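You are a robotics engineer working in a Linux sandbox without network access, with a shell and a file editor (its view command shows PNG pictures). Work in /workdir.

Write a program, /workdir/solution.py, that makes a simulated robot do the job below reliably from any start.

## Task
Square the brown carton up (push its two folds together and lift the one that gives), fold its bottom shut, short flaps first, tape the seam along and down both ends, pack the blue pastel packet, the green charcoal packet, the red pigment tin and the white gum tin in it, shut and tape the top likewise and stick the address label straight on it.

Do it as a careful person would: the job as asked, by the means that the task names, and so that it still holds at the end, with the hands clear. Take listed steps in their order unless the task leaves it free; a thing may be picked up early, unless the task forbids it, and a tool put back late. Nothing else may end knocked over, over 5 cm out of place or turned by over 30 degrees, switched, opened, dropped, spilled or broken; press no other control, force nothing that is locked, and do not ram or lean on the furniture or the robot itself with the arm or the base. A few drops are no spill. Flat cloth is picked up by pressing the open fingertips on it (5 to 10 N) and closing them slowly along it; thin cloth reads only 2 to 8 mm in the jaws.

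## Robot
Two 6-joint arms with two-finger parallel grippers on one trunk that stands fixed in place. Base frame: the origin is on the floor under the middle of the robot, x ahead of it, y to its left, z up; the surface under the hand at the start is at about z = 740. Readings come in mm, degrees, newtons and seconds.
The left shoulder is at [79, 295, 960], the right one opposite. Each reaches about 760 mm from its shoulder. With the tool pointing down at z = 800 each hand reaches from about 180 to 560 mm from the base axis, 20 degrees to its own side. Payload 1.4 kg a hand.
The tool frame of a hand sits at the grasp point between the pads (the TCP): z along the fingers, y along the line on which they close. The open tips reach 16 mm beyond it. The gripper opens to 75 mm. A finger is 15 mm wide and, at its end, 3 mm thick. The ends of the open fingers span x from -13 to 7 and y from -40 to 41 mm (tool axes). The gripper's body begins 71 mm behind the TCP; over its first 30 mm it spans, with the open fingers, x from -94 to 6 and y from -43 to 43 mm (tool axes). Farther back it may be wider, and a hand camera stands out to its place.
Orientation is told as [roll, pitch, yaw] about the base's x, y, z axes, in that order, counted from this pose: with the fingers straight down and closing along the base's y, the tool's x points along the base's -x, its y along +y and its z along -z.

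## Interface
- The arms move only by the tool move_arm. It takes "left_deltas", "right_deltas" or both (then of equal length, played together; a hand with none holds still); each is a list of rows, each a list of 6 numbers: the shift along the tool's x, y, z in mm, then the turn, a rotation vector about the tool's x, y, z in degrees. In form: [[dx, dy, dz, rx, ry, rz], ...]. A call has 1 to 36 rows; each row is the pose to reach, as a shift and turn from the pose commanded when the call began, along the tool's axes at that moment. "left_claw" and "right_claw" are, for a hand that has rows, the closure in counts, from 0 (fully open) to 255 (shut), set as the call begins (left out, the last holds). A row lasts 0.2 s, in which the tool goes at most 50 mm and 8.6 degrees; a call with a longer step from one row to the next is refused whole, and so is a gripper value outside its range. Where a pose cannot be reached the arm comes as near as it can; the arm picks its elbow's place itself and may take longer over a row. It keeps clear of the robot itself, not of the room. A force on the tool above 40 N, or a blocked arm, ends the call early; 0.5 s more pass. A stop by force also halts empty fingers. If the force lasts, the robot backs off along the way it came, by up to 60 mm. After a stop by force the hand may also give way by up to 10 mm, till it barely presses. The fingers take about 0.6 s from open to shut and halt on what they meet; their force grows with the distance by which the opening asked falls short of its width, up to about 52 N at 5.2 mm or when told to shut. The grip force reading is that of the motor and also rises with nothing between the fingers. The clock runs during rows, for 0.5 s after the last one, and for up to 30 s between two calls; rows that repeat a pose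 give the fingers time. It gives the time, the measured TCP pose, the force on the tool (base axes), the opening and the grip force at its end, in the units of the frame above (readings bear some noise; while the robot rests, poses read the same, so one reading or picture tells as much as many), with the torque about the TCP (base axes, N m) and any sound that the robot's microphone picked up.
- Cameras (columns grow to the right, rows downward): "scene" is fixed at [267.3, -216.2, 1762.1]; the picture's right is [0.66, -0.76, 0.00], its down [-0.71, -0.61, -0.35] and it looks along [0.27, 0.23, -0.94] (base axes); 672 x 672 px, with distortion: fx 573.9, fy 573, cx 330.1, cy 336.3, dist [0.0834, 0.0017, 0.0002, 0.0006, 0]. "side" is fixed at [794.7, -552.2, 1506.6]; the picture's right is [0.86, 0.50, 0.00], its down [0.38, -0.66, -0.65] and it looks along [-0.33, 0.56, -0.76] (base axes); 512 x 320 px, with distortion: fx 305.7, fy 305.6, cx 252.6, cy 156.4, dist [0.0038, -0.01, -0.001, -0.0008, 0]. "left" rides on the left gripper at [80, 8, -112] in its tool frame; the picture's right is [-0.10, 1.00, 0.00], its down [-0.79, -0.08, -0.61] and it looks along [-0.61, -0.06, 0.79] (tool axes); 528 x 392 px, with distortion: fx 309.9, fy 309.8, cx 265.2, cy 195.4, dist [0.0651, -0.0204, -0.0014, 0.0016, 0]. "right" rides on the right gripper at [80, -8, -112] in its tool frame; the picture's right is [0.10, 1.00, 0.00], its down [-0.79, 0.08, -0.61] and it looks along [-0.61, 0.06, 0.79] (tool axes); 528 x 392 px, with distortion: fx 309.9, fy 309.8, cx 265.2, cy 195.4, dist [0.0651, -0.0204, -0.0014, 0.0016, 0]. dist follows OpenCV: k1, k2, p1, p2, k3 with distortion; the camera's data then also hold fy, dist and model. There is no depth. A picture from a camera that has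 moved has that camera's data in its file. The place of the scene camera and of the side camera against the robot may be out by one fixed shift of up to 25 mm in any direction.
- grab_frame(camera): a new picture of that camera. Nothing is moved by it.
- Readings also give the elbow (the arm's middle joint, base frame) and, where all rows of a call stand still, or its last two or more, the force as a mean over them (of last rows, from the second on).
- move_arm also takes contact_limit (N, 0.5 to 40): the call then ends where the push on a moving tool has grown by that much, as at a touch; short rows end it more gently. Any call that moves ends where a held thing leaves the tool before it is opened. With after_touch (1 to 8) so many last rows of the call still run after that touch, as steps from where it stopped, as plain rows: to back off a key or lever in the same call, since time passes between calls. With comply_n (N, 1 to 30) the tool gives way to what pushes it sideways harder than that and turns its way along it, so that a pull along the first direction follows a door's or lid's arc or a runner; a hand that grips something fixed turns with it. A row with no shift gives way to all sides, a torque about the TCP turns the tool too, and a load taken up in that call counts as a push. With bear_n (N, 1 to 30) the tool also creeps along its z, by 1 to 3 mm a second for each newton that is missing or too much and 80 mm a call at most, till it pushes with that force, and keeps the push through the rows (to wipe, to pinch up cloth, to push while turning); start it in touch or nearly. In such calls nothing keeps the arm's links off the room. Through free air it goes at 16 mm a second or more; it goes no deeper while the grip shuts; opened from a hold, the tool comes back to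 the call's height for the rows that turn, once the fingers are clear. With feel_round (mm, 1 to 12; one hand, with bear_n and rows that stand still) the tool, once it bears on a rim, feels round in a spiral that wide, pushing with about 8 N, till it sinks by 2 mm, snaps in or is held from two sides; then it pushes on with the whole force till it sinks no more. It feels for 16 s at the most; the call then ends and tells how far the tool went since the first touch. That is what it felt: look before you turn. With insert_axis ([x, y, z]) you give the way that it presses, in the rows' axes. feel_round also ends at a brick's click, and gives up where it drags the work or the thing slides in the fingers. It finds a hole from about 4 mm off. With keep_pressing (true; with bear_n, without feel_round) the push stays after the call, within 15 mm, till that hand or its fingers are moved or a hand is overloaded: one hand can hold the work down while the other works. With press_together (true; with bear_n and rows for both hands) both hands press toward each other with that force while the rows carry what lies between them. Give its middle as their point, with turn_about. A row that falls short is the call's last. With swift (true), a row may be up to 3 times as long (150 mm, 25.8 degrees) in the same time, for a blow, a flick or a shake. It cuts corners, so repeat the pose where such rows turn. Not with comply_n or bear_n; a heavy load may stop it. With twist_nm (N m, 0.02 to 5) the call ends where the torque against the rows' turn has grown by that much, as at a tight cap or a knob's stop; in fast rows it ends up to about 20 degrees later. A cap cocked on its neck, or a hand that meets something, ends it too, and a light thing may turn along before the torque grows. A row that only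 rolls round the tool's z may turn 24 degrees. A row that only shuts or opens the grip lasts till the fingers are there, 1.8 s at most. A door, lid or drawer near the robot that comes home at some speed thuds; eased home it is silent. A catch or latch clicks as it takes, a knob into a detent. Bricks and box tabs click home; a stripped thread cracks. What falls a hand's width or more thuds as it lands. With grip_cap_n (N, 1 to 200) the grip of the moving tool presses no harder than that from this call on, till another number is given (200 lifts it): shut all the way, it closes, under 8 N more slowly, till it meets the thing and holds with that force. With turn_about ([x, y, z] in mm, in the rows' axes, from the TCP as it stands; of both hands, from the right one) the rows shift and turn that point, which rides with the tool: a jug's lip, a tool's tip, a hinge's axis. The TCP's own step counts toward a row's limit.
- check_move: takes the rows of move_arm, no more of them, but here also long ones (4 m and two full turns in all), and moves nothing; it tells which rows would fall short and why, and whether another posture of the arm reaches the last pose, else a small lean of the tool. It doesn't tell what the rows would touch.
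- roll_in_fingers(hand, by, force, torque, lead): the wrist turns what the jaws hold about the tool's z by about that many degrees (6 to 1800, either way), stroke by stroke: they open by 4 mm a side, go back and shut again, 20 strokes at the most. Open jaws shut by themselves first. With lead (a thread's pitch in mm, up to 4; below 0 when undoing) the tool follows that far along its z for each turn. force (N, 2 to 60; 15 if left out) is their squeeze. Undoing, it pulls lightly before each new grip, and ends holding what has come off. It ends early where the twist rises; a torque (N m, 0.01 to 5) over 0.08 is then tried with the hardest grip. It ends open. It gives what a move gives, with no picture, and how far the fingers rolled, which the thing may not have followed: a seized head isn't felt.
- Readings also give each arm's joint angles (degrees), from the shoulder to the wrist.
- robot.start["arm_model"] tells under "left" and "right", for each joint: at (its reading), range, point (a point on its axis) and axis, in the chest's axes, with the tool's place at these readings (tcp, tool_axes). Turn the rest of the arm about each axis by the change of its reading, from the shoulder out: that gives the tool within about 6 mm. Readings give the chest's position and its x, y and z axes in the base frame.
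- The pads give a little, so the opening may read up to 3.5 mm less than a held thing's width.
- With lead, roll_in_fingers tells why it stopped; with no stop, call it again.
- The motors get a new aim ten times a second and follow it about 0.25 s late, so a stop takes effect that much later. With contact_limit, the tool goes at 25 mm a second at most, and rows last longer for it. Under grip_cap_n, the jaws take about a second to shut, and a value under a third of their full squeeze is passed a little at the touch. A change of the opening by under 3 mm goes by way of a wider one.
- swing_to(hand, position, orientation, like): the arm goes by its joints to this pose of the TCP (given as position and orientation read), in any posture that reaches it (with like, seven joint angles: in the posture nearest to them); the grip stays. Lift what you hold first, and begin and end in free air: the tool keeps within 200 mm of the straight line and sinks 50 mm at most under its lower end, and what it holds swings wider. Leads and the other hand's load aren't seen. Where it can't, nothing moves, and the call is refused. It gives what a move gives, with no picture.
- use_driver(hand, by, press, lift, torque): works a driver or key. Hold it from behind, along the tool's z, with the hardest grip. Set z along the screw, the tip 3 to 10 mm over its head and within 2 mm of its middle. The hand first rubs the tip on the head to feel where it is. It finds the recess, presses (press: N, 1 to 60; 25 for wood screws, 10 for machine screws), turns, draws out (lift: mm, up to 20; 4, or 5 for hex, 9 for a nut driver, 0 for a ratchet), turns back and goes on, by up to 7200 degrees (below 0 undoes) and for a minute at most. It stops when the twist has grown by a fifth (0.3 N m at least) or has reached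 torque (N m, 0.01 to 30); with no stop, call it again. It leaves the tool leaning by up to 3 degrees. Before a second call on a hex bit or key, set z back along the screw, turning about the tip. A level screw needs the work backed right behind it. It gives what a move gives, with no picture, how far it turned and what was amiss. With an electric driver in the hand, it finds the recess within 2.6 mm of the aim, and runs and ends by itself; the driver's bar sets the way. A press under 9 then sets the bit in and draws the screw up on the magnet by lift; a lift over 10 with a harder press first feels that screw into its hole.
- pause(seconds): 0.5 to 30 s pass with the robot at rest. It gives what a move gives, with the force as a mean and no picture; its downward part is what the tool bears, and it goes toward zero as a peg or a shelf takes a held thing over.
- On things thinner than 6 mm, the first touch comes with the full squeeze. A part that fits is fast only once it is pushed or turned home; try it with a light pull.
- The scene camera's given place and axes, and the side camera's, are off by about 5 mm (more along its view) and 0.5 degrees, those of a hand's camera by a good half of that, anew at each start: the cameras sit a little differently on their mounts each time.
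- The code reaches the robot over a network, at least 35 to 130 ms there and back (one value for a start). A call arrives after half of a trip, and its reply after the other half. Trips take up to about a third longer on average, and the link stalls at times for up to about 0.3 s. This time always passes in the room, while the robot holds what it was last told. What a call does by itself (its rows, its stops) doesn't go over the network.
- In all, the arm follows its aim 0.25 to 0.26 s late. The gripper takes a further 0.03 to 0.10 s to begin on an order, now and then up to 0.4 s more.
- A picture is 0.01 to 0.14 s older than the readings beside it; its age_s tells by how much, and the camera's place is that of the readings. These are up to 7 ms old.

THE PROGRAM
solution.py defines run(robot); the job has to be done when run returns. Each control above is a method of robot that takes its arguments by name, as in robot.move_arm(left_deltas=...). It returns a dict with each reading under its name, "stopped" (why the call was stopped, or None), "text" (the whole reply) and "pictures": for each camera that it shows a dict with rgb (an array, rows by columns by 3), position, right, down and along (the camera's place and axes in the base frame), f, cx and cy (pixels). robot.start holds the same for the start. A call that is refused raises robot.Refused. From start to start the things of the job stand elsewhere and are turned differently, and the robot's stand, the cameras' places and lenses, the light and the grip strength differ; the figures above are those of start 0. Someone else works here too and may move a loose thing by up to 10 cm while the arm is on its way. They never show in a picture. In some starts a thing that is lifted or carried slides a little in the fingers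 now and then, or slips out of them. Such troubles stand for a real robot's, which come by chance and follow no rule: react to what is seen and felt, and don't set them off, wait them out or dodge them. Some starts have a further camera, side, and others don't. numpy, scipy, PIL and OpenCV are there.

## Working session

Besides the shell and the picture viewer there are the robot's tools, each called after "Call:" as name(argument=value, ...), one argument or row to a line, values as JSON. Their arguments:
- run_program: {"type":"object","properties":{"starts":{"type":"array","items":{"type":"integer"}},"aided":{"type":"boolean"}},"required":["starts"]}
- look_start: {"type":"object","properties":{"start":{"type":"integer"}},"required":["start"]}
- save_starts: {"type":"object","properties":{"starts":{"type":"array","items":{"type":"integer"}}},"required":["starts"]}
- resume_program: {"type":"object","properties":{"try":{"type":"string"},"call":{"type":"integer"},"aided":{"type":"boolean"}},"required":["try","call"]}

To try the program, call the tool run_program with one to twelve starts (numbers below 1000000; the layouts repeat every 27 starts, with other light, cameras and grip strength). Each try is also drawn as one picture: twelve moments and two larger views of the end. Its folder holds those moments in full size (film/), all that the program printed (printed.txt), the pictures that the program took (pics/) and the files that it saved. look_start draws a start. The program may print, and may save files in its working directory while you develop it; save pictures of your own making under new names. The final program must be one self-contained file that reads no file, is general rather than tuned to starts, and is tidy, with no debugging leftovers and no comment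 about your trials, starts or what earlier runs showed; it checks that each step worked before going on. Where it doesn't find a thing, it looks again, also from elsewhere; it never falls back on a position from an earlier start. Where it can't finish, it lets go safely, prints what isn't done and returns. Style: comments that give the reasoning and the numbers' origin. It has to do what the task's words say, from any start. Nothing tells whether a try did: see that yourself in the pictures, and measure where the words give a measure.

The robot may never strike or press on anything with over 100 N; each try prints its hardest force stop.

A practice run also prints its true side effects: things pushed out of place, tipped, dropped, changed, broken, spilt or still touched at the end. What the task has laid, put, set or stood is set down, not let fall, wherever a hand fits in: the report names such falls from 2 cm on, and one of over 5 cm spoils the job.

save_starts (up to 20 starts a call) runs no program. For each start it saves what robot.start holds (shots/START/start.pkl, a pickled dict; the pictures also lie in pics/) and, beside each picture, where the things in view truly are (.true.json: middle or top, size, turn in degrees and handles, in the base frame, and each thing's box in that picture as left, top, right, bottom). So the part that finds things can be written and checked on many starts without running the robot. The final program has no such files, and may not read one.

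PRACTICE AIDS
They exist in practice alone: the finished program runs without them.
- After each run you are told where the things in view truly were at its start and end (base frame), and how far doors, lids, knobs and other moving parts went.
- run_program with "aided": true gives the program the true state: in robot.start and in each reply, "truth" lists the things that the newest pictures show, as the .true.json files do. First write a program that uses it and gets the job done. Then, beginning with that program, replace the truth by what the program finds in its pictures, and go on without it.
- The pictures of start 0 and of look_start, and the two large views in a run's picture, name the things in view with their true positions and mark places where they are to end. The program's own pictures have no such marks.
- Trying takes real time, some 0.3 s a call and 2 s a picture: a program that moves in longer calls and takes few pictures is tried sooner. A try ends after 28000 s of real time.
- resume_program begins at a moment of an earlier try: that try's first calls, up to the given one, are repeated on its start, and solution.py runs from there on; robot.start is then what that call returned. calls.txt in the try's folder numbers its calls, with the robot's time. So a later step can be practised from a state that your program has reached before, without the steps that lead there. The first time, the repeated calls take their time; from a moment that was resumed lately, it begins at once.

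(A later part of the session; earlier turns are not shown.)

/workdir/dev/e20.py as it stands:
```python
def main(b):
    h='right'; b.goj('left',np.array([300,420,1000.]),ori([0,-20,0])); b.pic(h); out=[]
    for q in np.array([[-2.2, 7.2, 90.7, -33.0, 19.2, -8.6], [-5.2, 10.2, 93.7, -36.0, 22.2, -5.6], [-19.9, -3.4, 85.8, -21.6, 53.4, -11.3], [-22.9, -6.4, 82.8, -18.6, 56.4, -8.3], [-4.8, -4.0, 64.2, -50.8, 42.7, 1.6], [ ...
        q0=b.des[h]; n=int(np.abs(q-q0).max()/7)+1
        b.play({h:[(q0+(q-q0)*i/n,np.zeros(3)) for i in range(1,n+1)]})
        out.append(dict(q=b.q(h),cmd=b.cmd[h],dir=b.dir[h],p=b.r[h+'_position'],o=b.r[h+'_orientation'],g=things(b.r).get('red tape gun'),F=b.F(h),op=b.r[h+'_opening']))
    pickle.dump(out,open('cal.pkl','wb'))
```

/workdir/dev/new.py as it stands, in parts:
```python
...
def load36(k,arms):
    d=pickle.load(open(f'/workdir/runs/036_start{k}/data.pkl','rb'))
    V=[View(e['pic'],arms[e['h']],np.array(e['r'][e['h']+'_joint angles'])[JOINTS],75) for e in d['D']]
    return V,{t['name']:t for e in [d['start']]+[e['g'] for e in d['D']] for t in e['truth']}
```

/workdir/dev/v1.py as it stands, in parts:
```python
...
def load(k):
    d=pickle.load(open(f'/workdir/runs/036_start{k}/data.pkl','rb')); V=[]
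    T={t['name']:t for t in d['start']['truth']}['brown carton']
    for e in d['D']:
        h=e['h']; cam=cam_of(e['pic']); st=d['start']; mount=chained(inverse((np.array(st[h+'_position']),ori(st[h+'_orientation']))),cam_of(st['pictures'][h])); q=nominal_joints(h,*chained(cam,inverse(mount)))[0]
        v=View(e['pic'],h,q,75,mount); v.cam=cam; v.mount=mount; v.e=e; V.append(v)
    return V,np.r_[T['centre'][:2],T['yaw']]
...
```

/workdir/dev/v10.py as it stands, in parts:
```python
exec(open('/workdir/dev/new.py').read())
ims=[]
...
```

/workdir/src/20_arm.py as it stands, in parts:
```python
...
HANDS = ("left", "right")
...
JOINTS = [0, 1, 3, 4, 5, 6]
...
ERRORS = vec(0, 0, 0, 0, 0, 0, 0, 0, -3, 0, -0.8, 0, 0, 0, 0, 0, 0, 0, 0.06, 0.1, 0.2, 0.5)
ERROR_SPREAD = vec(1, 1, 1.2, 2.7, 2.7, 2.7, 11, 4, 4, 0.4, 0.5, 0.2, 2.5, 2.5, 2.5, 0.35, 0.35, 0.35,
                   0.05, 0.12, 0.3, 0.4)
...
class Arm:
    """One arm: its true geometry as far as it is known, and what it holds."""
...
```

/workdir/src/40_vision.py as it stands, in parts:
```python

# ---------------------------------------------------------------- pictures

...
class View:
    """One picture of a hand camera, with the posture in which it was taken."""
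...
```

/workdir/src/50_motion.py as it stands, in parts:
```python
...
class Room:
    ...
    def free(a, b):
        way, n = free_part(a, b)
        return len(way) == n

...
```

View /workdir/v/a.png

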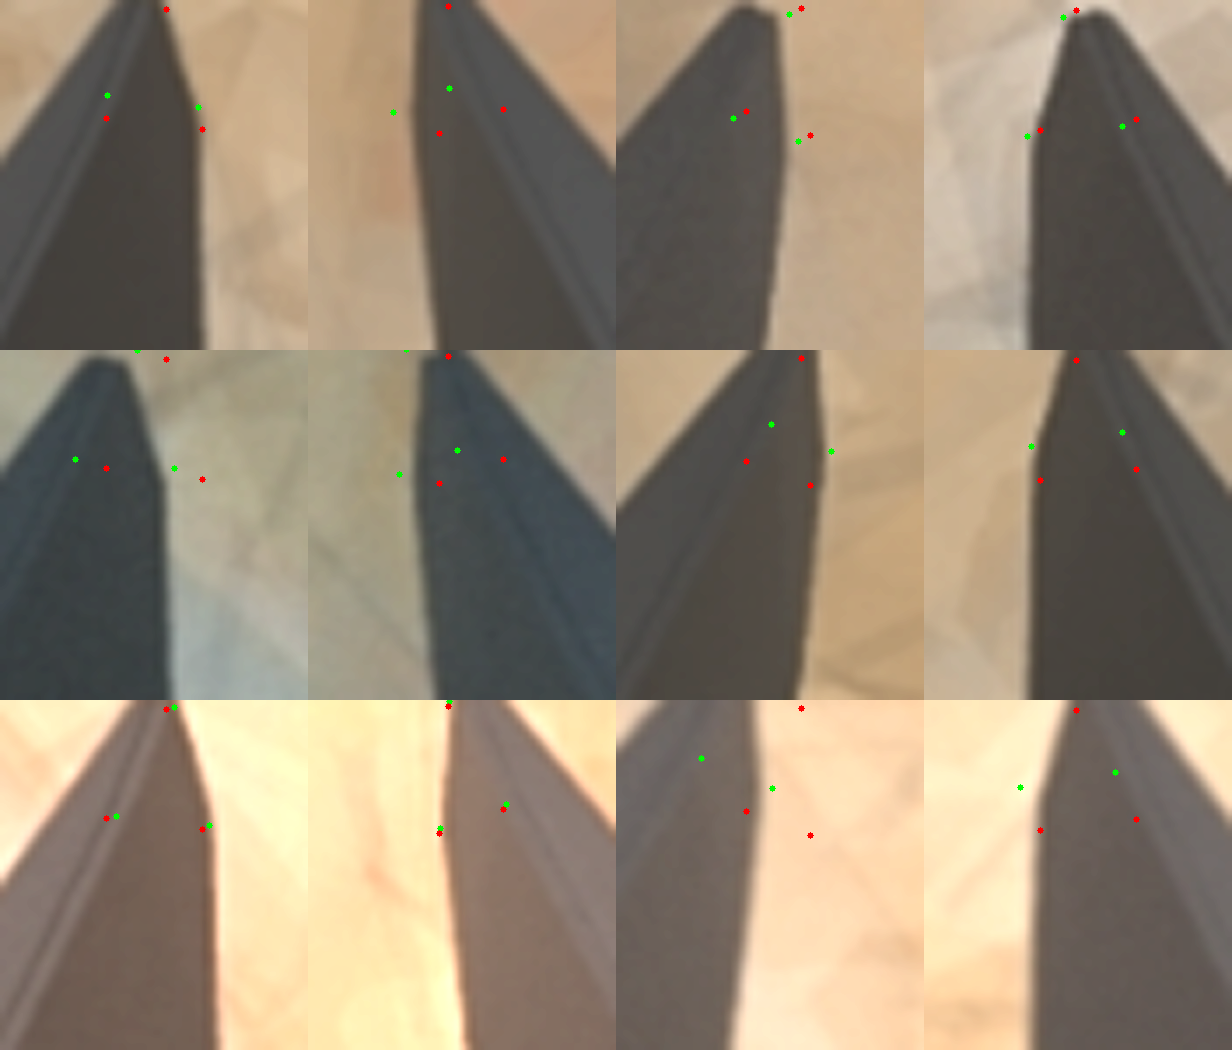

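```bash
cd /workdir && sed -i 's/0.4, 0.5, 0.2, 2.5, 2.5, 2.5, 0.35/0.4, 0.5, 0.2, 1.8, 1.8, 1.8, 0.35/' src/20_arm.py && cat > dev/v11.py <<'EOF'
exec(open('/workdir/dev/new.py').read())
S={}; canvas=np.full((700,900,3),30,'u1'); COL={'blue':(255,100,0),'green':(0,220,0),'red pig':(0,0,255),'white':(255,255,255),'label f':(130,60,130),'brown':(40,110,170),'table':(130,130,130),'red tape':(0,180,255),'addr':(255,255,0)}
rows=[]
for k in range(40):
    s=pickle.load(open(f'shots/{k}/start.pkl','rb'))
    for h in HANDS:
        v=View(s['pictures'][h],Arm(h),np.array(s[h+'_joint angles'])[JOINTS],75); T=json.load(open(f'shots/{k}/pics/000_{h}.true.json'))['things']
        tones=np.log(v.image+10)@OPPONENT; rest=v.free.copy()
        for t in T:
            if 'box' in t: l,tp,r,b=t['box']; rest[max(tp-10,0):b+10,max(l-10,0):r+10]=False
        grey=rest&(np.abs(tones[...,1]+.1)<.15); tb=np.median(tones[grey],0); rows.append(tb)
        for t in T:
            key=[c for c in COL if t['name'].startswith(c)]
            if not key or 'box' not in t or 'moves' in t: continue
            l,tp,r,b=t['box']; m=np.zeros_like(rest); m[max(tp+(b-tp)//4,0):b-(b-tp)//4,max(l+(r-l)//4,0):r-(r-l)//4]=1; m&=v.free
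            if m.sum()>30:
                x=tones[m][::max(1,m.sum()//25)]-[tb[0],0,0]
                for p in x: cv2.circle(canvas,(int(400+p[1]*280),int(350-p[2]*450)),1,COL[key[0]],-1)
                S.setdefault(key[0],[]).append(x)
for x in np.arange(-1.25,1.8,.25): cv2.putText(canvas,'%g'%x,(int(400+x*280)-8,695),0,.4,(200,200,200)); cv2.line(canvas,(int(400+x*280),0),(int(400+x*280),680),(70,70,70))
for y in np.arange(-.7,.8,.1): cv2.putText(canvas,'%.1f'%y,(0,int(350-y*450)),0,.4,(200,200,200)); cv2.line(canvas,(30,int(350-y*450)),(900,int(350-y*450)),(60,60,60))
cv2.imwrite('v/a.png',canvas); rows=np.array(rows); print('table',rows.mean(0),rows.std(0),rows.min(0),rows.max(0))
for k,v in S.items(): print(k,np.percentile(np.vstack(v)[:,0],[5,25,50,75,95]))
EOF
python3 dev/v11.py
```

```text
table [ 4.98 -0.04  0.  ] [0.19 0.02 0.01] [ 4.48 -0.1  -0.01] [5.49 0.03 0.02]
brown [-0.83 -0.27 -0.18 -0.11  0.01]
blue [-1.14 -0.67 -0.48 -0.2   0.09]
green [-1.22 -0.84 -0.53 -0.28  0.05]
red pig [-1.02 -0.75 -0.29  0.11  0.45]
white [-0.4  -0.09  0.1   0.37  0.66]
label f [-1.07 -0.86  0.21  0.43  0.58]
addr [-0.21  0.19  0.36  0.47  0.67]
red tape [-0.77 -0.71 -0.66 -0.45 -0.18]
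```

View /workdir/v/a.png

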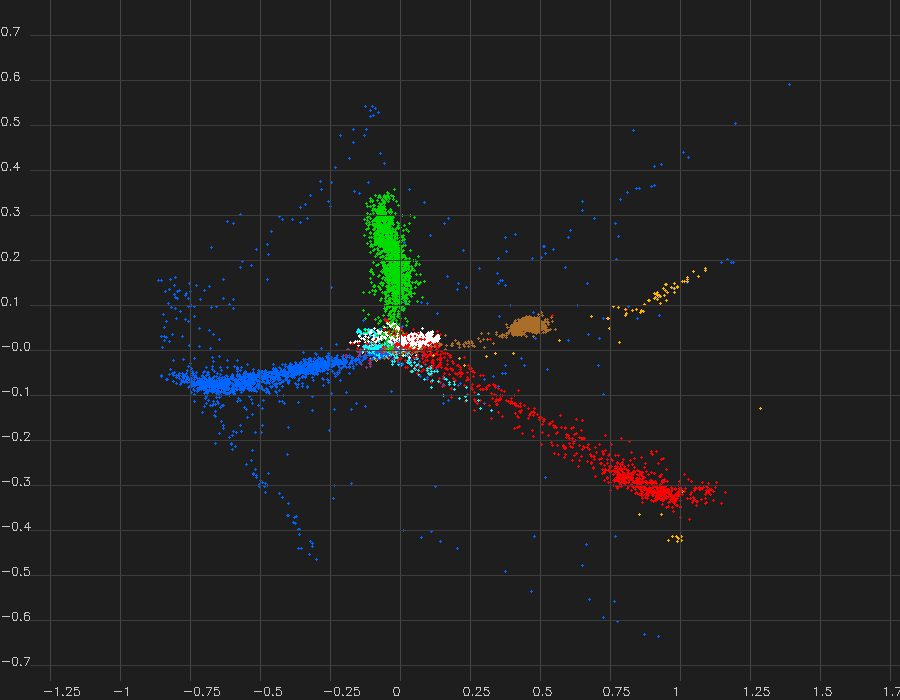

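```bash
cd /workdir && ls -la . src dev
```

```text
.:
total 96
drwxr-xr-x  9 agent agent  4096 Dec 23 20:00 .
drwxr-xr-x 22 root  root   4096 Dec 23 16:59 ..
drwxr-xr-x  2 agent agent  4096 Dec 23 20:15 dev
-rw-r--r--  1 agent agent   601 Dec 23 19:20 mk.py
-rw-r--r--  1 agent agent   704 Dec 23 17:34 mont.py
drwxr-xr-x  2 agent agent  4096 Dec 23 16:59 pics
-rwxr-xr-x  1 agent agent   212 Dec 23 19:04 pt.sh
drwxr-xr-x 39 agent agent  4096 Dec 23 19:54 runs
drwxr-xr-x 42 agent agent  4096 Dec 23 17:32 shots
-rw-r--r--  1 agent agent   503 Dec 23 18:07 showlog.py
-rw-r--r--  1 agent agent 26136 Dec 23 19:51 solution.py
drwxr-xr-x  2 agent agent  4096 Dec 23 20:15 src
drwxr-xr-x  3 agent agent  4096 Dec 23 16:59 start0
-rw-r--r--  1 agent agent   858 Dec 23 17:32 tab.py
drwxr-xr-x  2 agent agent  4096 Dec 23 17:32 v

dev:
total 380
drwxr-xr-x 2 agent agent   4096 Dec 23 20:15 .
drwxr-xr-x 9 agent agent   4096 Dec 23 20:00 ..
-rw-r--r-- 1 agent agent   1920 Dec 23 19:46 cal1.py
-rw-r--r-- 1 agent agent  16055 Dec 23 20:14 cal13.pkl
-rw-r--r-- 1 agent agent    654 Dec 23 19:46 cal2.py
-rw-r--r-- 1 agent agent    972 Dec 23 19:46 cal3.py
-rw-r--r-- 1 agent agent  16055 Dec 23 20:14 cal6.pkl
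-rw-r--r-- 1 agent agent  16055 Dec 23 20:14 cal9.pkl
-rw-r--r-- 1 agent agent 101233 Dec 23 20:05 caldata.pkl
-rw-r--r-- 1 agent agent   1130 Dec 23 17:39 camlib.py
-rw-r--r-- 1 agent agent   1230 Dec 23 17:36 e1.py
-rw-r--r-- 1 agent agent    567 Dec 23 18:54 e10.py
-rw-r--r-- 1 agent agent   1247 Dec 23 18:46 e11.py
-rw-r--r-- 1 agent agent   1391 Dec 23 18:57 e12.py
-rw-r--r-- 1 agent agent    846 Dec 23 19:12 e13.py
-rw-r--r-- 1 agent agent   1511 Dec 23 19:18 e14.py
-rw-r--r-- 1 agent agent   1229 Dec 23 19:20 e15.py
-rw-r--r-- 1 agent agent    334 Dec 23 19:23 e16.py
-rw-r--r-- 1 agent agent    194 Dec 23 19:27 e17.py
-rw-r--r-- 1 agent agent   1224 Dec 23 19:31 e18.py
-rw-r--r-- 1 agent agent    205 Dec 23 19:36 e19.py
-rw-r--r-- 1 agent agent   1390 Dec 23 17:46 e2.py
-rw-r--r-- 1 agent agent   3256 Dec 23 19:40 e20.py
-rw-r--r-- 1 agent agent   2265 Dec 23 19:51 e21.py
-rw-r--r-- 1 agent agent    972 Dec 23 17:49 e3.py
-rw-r--r-- 1 agent agent   1146 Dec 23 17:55 e4.py
-rw-r--r-- 1 agent agent   1172 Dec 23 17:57 e5.py
-rw-r--r-- 1 agent agent    273 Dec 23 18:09 e6.py
-rw-r--r-- 1 agent agent    287 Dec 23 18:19 e7.py
-rw-r--r-- 1 agent agent    800 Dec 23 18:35 e8.py
-rw-r--r-- 1 agent agent   1147 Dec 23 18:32 e9.py
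-rw-r--r-- 1 agent agent    821 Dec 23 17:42 fit1.py
-rw-r--r-- 1 agent agent   3158 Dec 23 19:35 hand.py
-rw-r--r-- 1 agent agent  10584 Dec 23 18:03 lib0.py
-rw-r--r-- 1 agent agent    321 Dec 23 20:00 look1.py
-rw-r--r-- 1 agent agent   1410 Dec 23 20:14 new.py
-rw-r--r-- 1 agent agent    185 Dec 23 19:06 pre.py
-rw-r--r-- 1 agent agent    868 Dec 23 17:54 s1.py
-rw-r--r-- 1 agent agent   1080 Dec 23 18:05 s2.py
-rw-r--r-- 1 agent agent    701 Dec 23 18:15 s3.py
-rw-r--r-- 1 agent agent    431 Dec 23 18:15 s4.py
-rw-r--r-- 1 agent agent    629 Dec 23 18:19 s5.py
-rw-r--r-- 1 agent agent   2015 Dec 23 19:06 s6.py
-rw-r--r-- 1 agent agent   1224 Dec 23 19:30 s7.py
-rw-r--r-- 1 agent agent    678 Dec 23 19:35 s8.py
-rw-r--r-- 1 agent agent   8378 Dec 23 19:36 steps.py
-rw-r--r-- 1 agent agent   1739 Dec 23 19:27 tr.py
-rw-r--r-- 1 agent agent   1092 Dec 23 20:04 v1.py
-rw-r--r-- 1 agent agent    920 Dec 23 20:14 v10.py
-rw-r--r-- 1 agent agent   1850 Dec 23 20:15 v11.py
-rw-r--r-- 1 agent agent   1442 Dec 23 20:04 v2.py
-rw-r--r-- 1 agent agent    703 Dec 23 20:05 v3.py
-rw-r--r-- 1 agent agent   2697 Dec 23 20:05 v4.py
-rw-r--r-- 1 agent agent    711 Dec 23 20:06 v5.py
-rw-r--r-- 1 agent agent    973 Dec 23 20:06 v6.py
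-rw-r--r-- 1 agent agent   1079 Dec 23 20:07 v7.py
-rw-r--r-- 1 agent agent   1122 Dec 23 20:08 v8.py
-rw-r--r-- 1 agent agent   1464 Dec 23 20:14 v9.py

src:
total 64
drwxr-xr-x 2 agent agent  4096 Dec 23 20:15 .
drwxr-xr-x 9 agent agent  4096 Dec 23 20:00 ..
-rw-r--r-- 1 agent agent   245 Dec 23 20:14 00_head.py
-rw-r--r-- 1 agent agent  2038 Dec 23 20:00 10_geometry.py
-rw-r--r-- 1 agent agent  7676 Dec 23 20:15 20_arm.py
-rw-r--r-- 1 agent agent  1638 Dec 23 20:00 30_shapes.py
-rw-r--r-- 1 agent agent  1802 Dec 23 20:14 35_things.py
-rw-r--r-- 1 agent agent 14049 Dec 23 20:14 40_vision.py
-rw-r--r-- 1 agent agent 15849 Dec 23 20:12 50_motion.py
```

```bash
cd /workdir && cat src/00_head.py src/10_geometry.py src/20_arm.py
```

```text
"""Make up, pack, tape and label a carton with two soft arms and their hand cameras."""
import re
from collections import namedtuple

import cv2
import numpy as np
from scipy.linalg import block_diag
from scipy.spatial.transform import Rotation


# ---------------------------------------------------------------- geometry
# Lengths are in mm, angles in degrees, forces in N.  A pose is (place, axes), the axes as columns.

X, Y, Z = np.eye(3)
ORIGIN = np.zeros(3)
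TABLE = 740.0


def vec(*values):
    return np.array(values, float)


def norm(v):
    return np.linalg.norm(v, axis=-1)


def unit(v):
    v = np.asarray(v, float)
    return v / norm(v)[..., None]


def cs(angle):
    return np.cos(np.radians(angle)), np.sin(np.radians(angle))


def wrap(angle, period=360):
    return (angle + period / 2) % period - period / 2


def from_rotvec(v):
    return Rotation.from_rotvec(v, degrees=True).as_matrix()


def to_rotvec(R):
    return Rotation.from_matrix(R).as_rotvec(degrees=True)


def turn(axis, angle):
    return from_rotvec(np.multiply.outer(angle, unit(axis)))


def about(k, angle):
    """Turn about base axis number k; the angle may be an array."""
    c, s = cs(angle)
    R = np.zeros(np.shape(angle) + (3, 3))
    i, j = (k + 1) % 3, (k + 2) % 3
    R[..., k, k], R[..., i, i], R[..., j, j], R[..., j, i], R[..., i, j] = 1, c, c, s, -s
    return R


def rz(angle):
    return about(2, angle)


def apply(R, v):
    return (R @ np.asarray(v, float)[..., None])[..., 0]


def transposed(R):
    return np.swapaxes(R, -1, -2)


def heading(v):
    return np.degrees(np.arctan2(v[1], v[0]))


def axes_from(z, x):
    """Axes with z as given and x as near to the given one as may be."""
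    z = unit(z)
    y = unit(np.cross(z, x))
    return np.stack([np.cross(y, z), y, z], -1)


def pose_step(a, b):
    """Shift and rotation vector from pose a to pose b, in a's axes."""
    back = transposed(a[1])
    return np.concatenate([apply(back, b[0] - a[0]), to_rotvec(back @ b[1])], -1)


def stepped(pose, step):
    return pose[0] + apply(pose[1], step[..., :3]), pose[1] @ from_rotvec(step[..., 3:])


def chained(a, b):
    return a[0] + apply(a[1], b[0]), a[1] @ b[1]


def inverse(pose):
    back = transposed(pose[1])
    return -apply(back, pose[0]), back


# ---------------------------------------------------------------- the arms

HANDS = ("left", "right")
SIDE = {"left": -1, "right": 1}
# The six joints that move (the third reading is a dummy), their ranges, and the link lengths
# from robot.start["arm_model"].  The ranges of the first two are cut to keep the elbow off the trunk.
JOINTS = [0, 1, 3, 4, 5, 6]
RANGE = np.array([[-75, 110], [-38, 118], [2, 175], [-88, 88], [2, 178], [-118, 118]], float)
UPPER_ARM, FOREARM, FOREARM_CRANK, WRIST = 264.0, 252.25, 13.76, 74.0
FLANGE = vec(44, 0, 166.3)
DOWN = np.diag([-1.0, 1.0, -1.0])

Chain = namedtuple("Chain", "place axes points hinges")


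def shoulder(hand):
    return vec(60, -300 * SIDE[hand], 960)


def nominal_chain(hand, q):
    """Tool pose, joint places and joint axes as the robot reckons them, for any array of postures."""
    s = SIDE[hand]
    q1, q2, q3, q4, q5, q6 = np.moveaxis(q, -1, 0)
    swing = rz(s * q1)
    out, across, up = np.moveaxis(swing, -1, 0)

    def link(length, angle):
        c, sn = cs(np.asarray(angle)[..., None])
        return length * (sn * out + c * up)

    p1 = shoulder(hand) + 0 * out
    p2 = p1 + 20 * out
    p3 = p2 + link(UPPER_ARM, q2)
    p4 = p3 + link(FOREARM, q2 + q3 - FOREARM_CRANK)
    p5 = p4 + link(WRIST, q2 + q3 + q4)
    wrist = swing @ about(1, q2 + q3 + q4)
    R = wrist @ about(0, s * (q5 - 90)) @ rz(s * q6)
    return Chain(p5 + R @ FLANGE, R, np.stack([p1, p2, p3, p4, p5, p5], -2),
                 np.stack([s * up, across, across, across, s * wrist[..., 0], s * R[..., 2]], -2))


def nominal_joints(hand, place, R):
    """Joint angles for a tool pose, and by how many mm the arm could stretch further."""
    s = SIDE[hand]
    w = place - R @ FLANGE - shoulder(hand)
    swing = np.degrees(np.arctan2(w[..., 1], w[..., 0]))
    Q = rz(-swing) @ R
    pitch = wrap(np.degrees(np.arctan2(Q[..., 0, 2], Q[..., 2, 2])) - 120) + 120
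    r = np.hypot(w[..., 0], w[..., 1]) - 20 - WRIST * cs(pitch)[1]
    z = w[..., 2] - WRIST * cs(pitch)[0]
    span = np.hypot(r, z)
    bend = np.arccos(np.clip((span ** 2 - UPPER_ARM ** 2 - FOREARM ** 2) / (2 * UPPER_ARM * FOREARM), -1, 1))
    q2 = np.degrees(np.arctan2(r, z) - np.arctan2(FOREARM * np.sin(bend), UPPER_ARM + FOREARM * np.cos(bend)))
    q3 = np.degrees(bend) + FOREARM_CRANK
    q5 = 90 + s * np.degrees(np.arcsin(np.clip(-Q[..., 1, 2], -1, 1)))
    q6 = s * np.degrees(np.arctan2(Q[..., 1, 0], Q[..., 1, 1]))
    return np.stack([s * swing, q2, q3, pitch - q2 - q3, q5, q6], -1), UPPER_ARM + FOREARM - span


def torques(chain, point, force):
    """Joint torques in N m from a force at a point."""
    return (np.cross(chain.hinges, point[..., None, :] - chain.points) * np.asarray(force)[..., None, :]).sum(-1) / 1000


def gravity_torques(chain, load):
    """Torques from the arm's own weight (rough link weights in N) and from a load (weight, place in the tool)."""
    P = chain.points
    total = torques(chain, chain.place + chain.axes @ vec(-35, 0, -100), -7 * Z)
    total += torques(chain, chain.place + chain.axes @ load[1], -load[0] * Z)
    for k, weight in ((4, 4.6), (3, 8.5), (2, 12.0)):
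        total += torques(chain, (P[..., k - 1, :] + P[..., k, :]) / 2, -weight * Z) * (np.arange(6) < k)
    return total


NO_LOAD = (0.0, ORIGIN)
# Where the hand cameras are said to sit, in the tool's axes.
MOUNT = {"left": (vec(80, 7.8, -111.5), from_rotvec(vec(-28.47, -31.35, 91.73))),
         "right": (vec(80, -7.8, -111.5), from_rotvec(vec(-30.55, -27.72, 81.14)))}
# The true hand lies off the read one.  The errors that explain this, to about 1 mm and 0.2 degrees:
# six joint offsets, shift and tilt of the arm's foot, shift and tilt of the camera, and the
# bending of joints 2 to 5 in degrees per N m.  Their usual values and spreads:
ERRORS = vec(0, 0, 0, 0, 0, 0, 0, 0, -3, 0, -0.8, 0, 0, 0, 0, 0, 0, 0, 0.06, 0.1, 0.2, 0.5)
ERROR_SPREAD = vec(1, 1, 1.2, 2.7, 2.7, 2.7, 11, 4, 4, 0.4, 0.5, 0.2, 1.8, 1.8, 1.8, 0.35, 0.35, 0.35,
                   0.05, 0.12, 0.3, 0.4)


def hand_balls(opening):
    """Balls (x, y, z, radius in the tool's axes) that cover the gripper and its camera, fingertips first."""
    # For each distance from the tip: the radius, and the places along the finger's breadth.
    rows = ((4, 3, (-3, 4)), (14, 4, (-15, -6, 3)), (28, 5, (-29, -13, 2)), (43, 8, (-42, -21, -1)),
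            (59, 11, (-68, -36, -4)))
    fingers = [(x, s * (opening / 2 + r - 1), 16 - t, r) for t, r, xs in rows for x in xs for s in (-1, 1)]
    plate = [(x, y, -81, 20) for x in (-74, -44, -14) for y in (-23, 23)]
    corners = [(x, y, z, 7) for x in (-87, -1) for y in (-36, 36) for z in (-67, -94)]
    motor = [(-44, 0, z, 33) for z in (-125, -165)]
    camera = [(15, 0, -122, 12), (45, 0, -122, 12), (82, 0, -120, 25)]
    return vec(*fingers, *plate, *corners, *motor, *camera)


TIP_BALLS = 10
TIP = vec(0, 0, 16)


class Arm:
    """One arm: its true geometry as far as it is known, and what it holds."""

    def __init__(self, hand):
        self.hand = hand
        self.errors = ERRORS.copy()
        self.opening = 75.0
        self.point = TIP            # the point in the tool's axes that goals refer to
        self.load = NO_LOAD
        self.held = np.zeros((0, 4))

    def bending(self, q, errors, load):
        torque = gravity_torques(nominal_chain(self.hand, q), load)
        give = np.concatenate([0 * errors[..., :1], errors[..., 18:], 0 * errors[..., :1]], -1)
        # The last joints also have a little play, taken up on the side to which gravity pulls.
        return errors[..., :6] + give * torque + vec(0, 0, 0, 0.05, 0.1, 0.2) * np.tanh(torque / 0.05)

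    def chain(self, q, errors=None, load=None):
        """The true arm at the read joint angles q."""
        errors = self.errors if errors is None else errors
        c = nominal_chain(self.hand, q + self.bending(q, errors, load or self.load))
        tilt, foot = from_rotvec(errors[..., 9:12]), shoulder(self.hand)
        shift = foot + errors[..., 6:9] - tilt @ foot
        return Chain(apply(tilt, c.place) + shift, tilt @ c.axes,
                     c.points @ transposed(tilt) + shift[..., None, :], c.hinges @ transposed(tilt))

    def pose(self, q):
        c = self.chain(q)
        return c.place + c.axes @ self.point, c.axes

    def camera(self, q, errors=None, load=None):
        errors = self.errors if errors is None else errors
        return stepped(chained(self.chain(q, errors, load), MOUNT[self.hand]), errors[..., 12:18])

    def joints(self, place, R):
        """Read joint angles that truly give the pose, and their margin to the arm's limits in degrees."""
        back, foot = from_rotvec(self.errors[9:12]).T, shoulder(self.hand)
        place = (place - R @ self.point - foot - self.errors[6:9]) @ back.T + foot
        q, stretch = nominal_joints(self.hand, place, back @ R + 0 * place[..., None])
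        q = q - self.bending(q - self.errors[:6], self.errors, self.load)
        return q, np.minimum(np.minimum(q - RANGE[:, 0], RANGE[:, 1] - q).min(-1), stretch / 2)

    def balls(self, q, opening=None):
        """Centres and radii of balls that cover the hand, what it holds and the arm."""
        c = self.chain(q)
        own = np.vstack([hand_balls(self.opening if opening is None else opening), self.held])
        P = c.points
        links = [P[..., k, :] + t * (P[..., k + 1, :] - P[..., k, :])
                 for k, n in ((1, 5), (2, 6), (3, 1)) for t in np.arange(1, n + 1) / n]
        centres = np.concatenate([c.place[..., None, :] + own[:, :3] @ transposed(c.axes), np.stack(links, -2)], -2)
        return centres, np.r_[own[:, 3], np.full(len(links), 42.0)]
```

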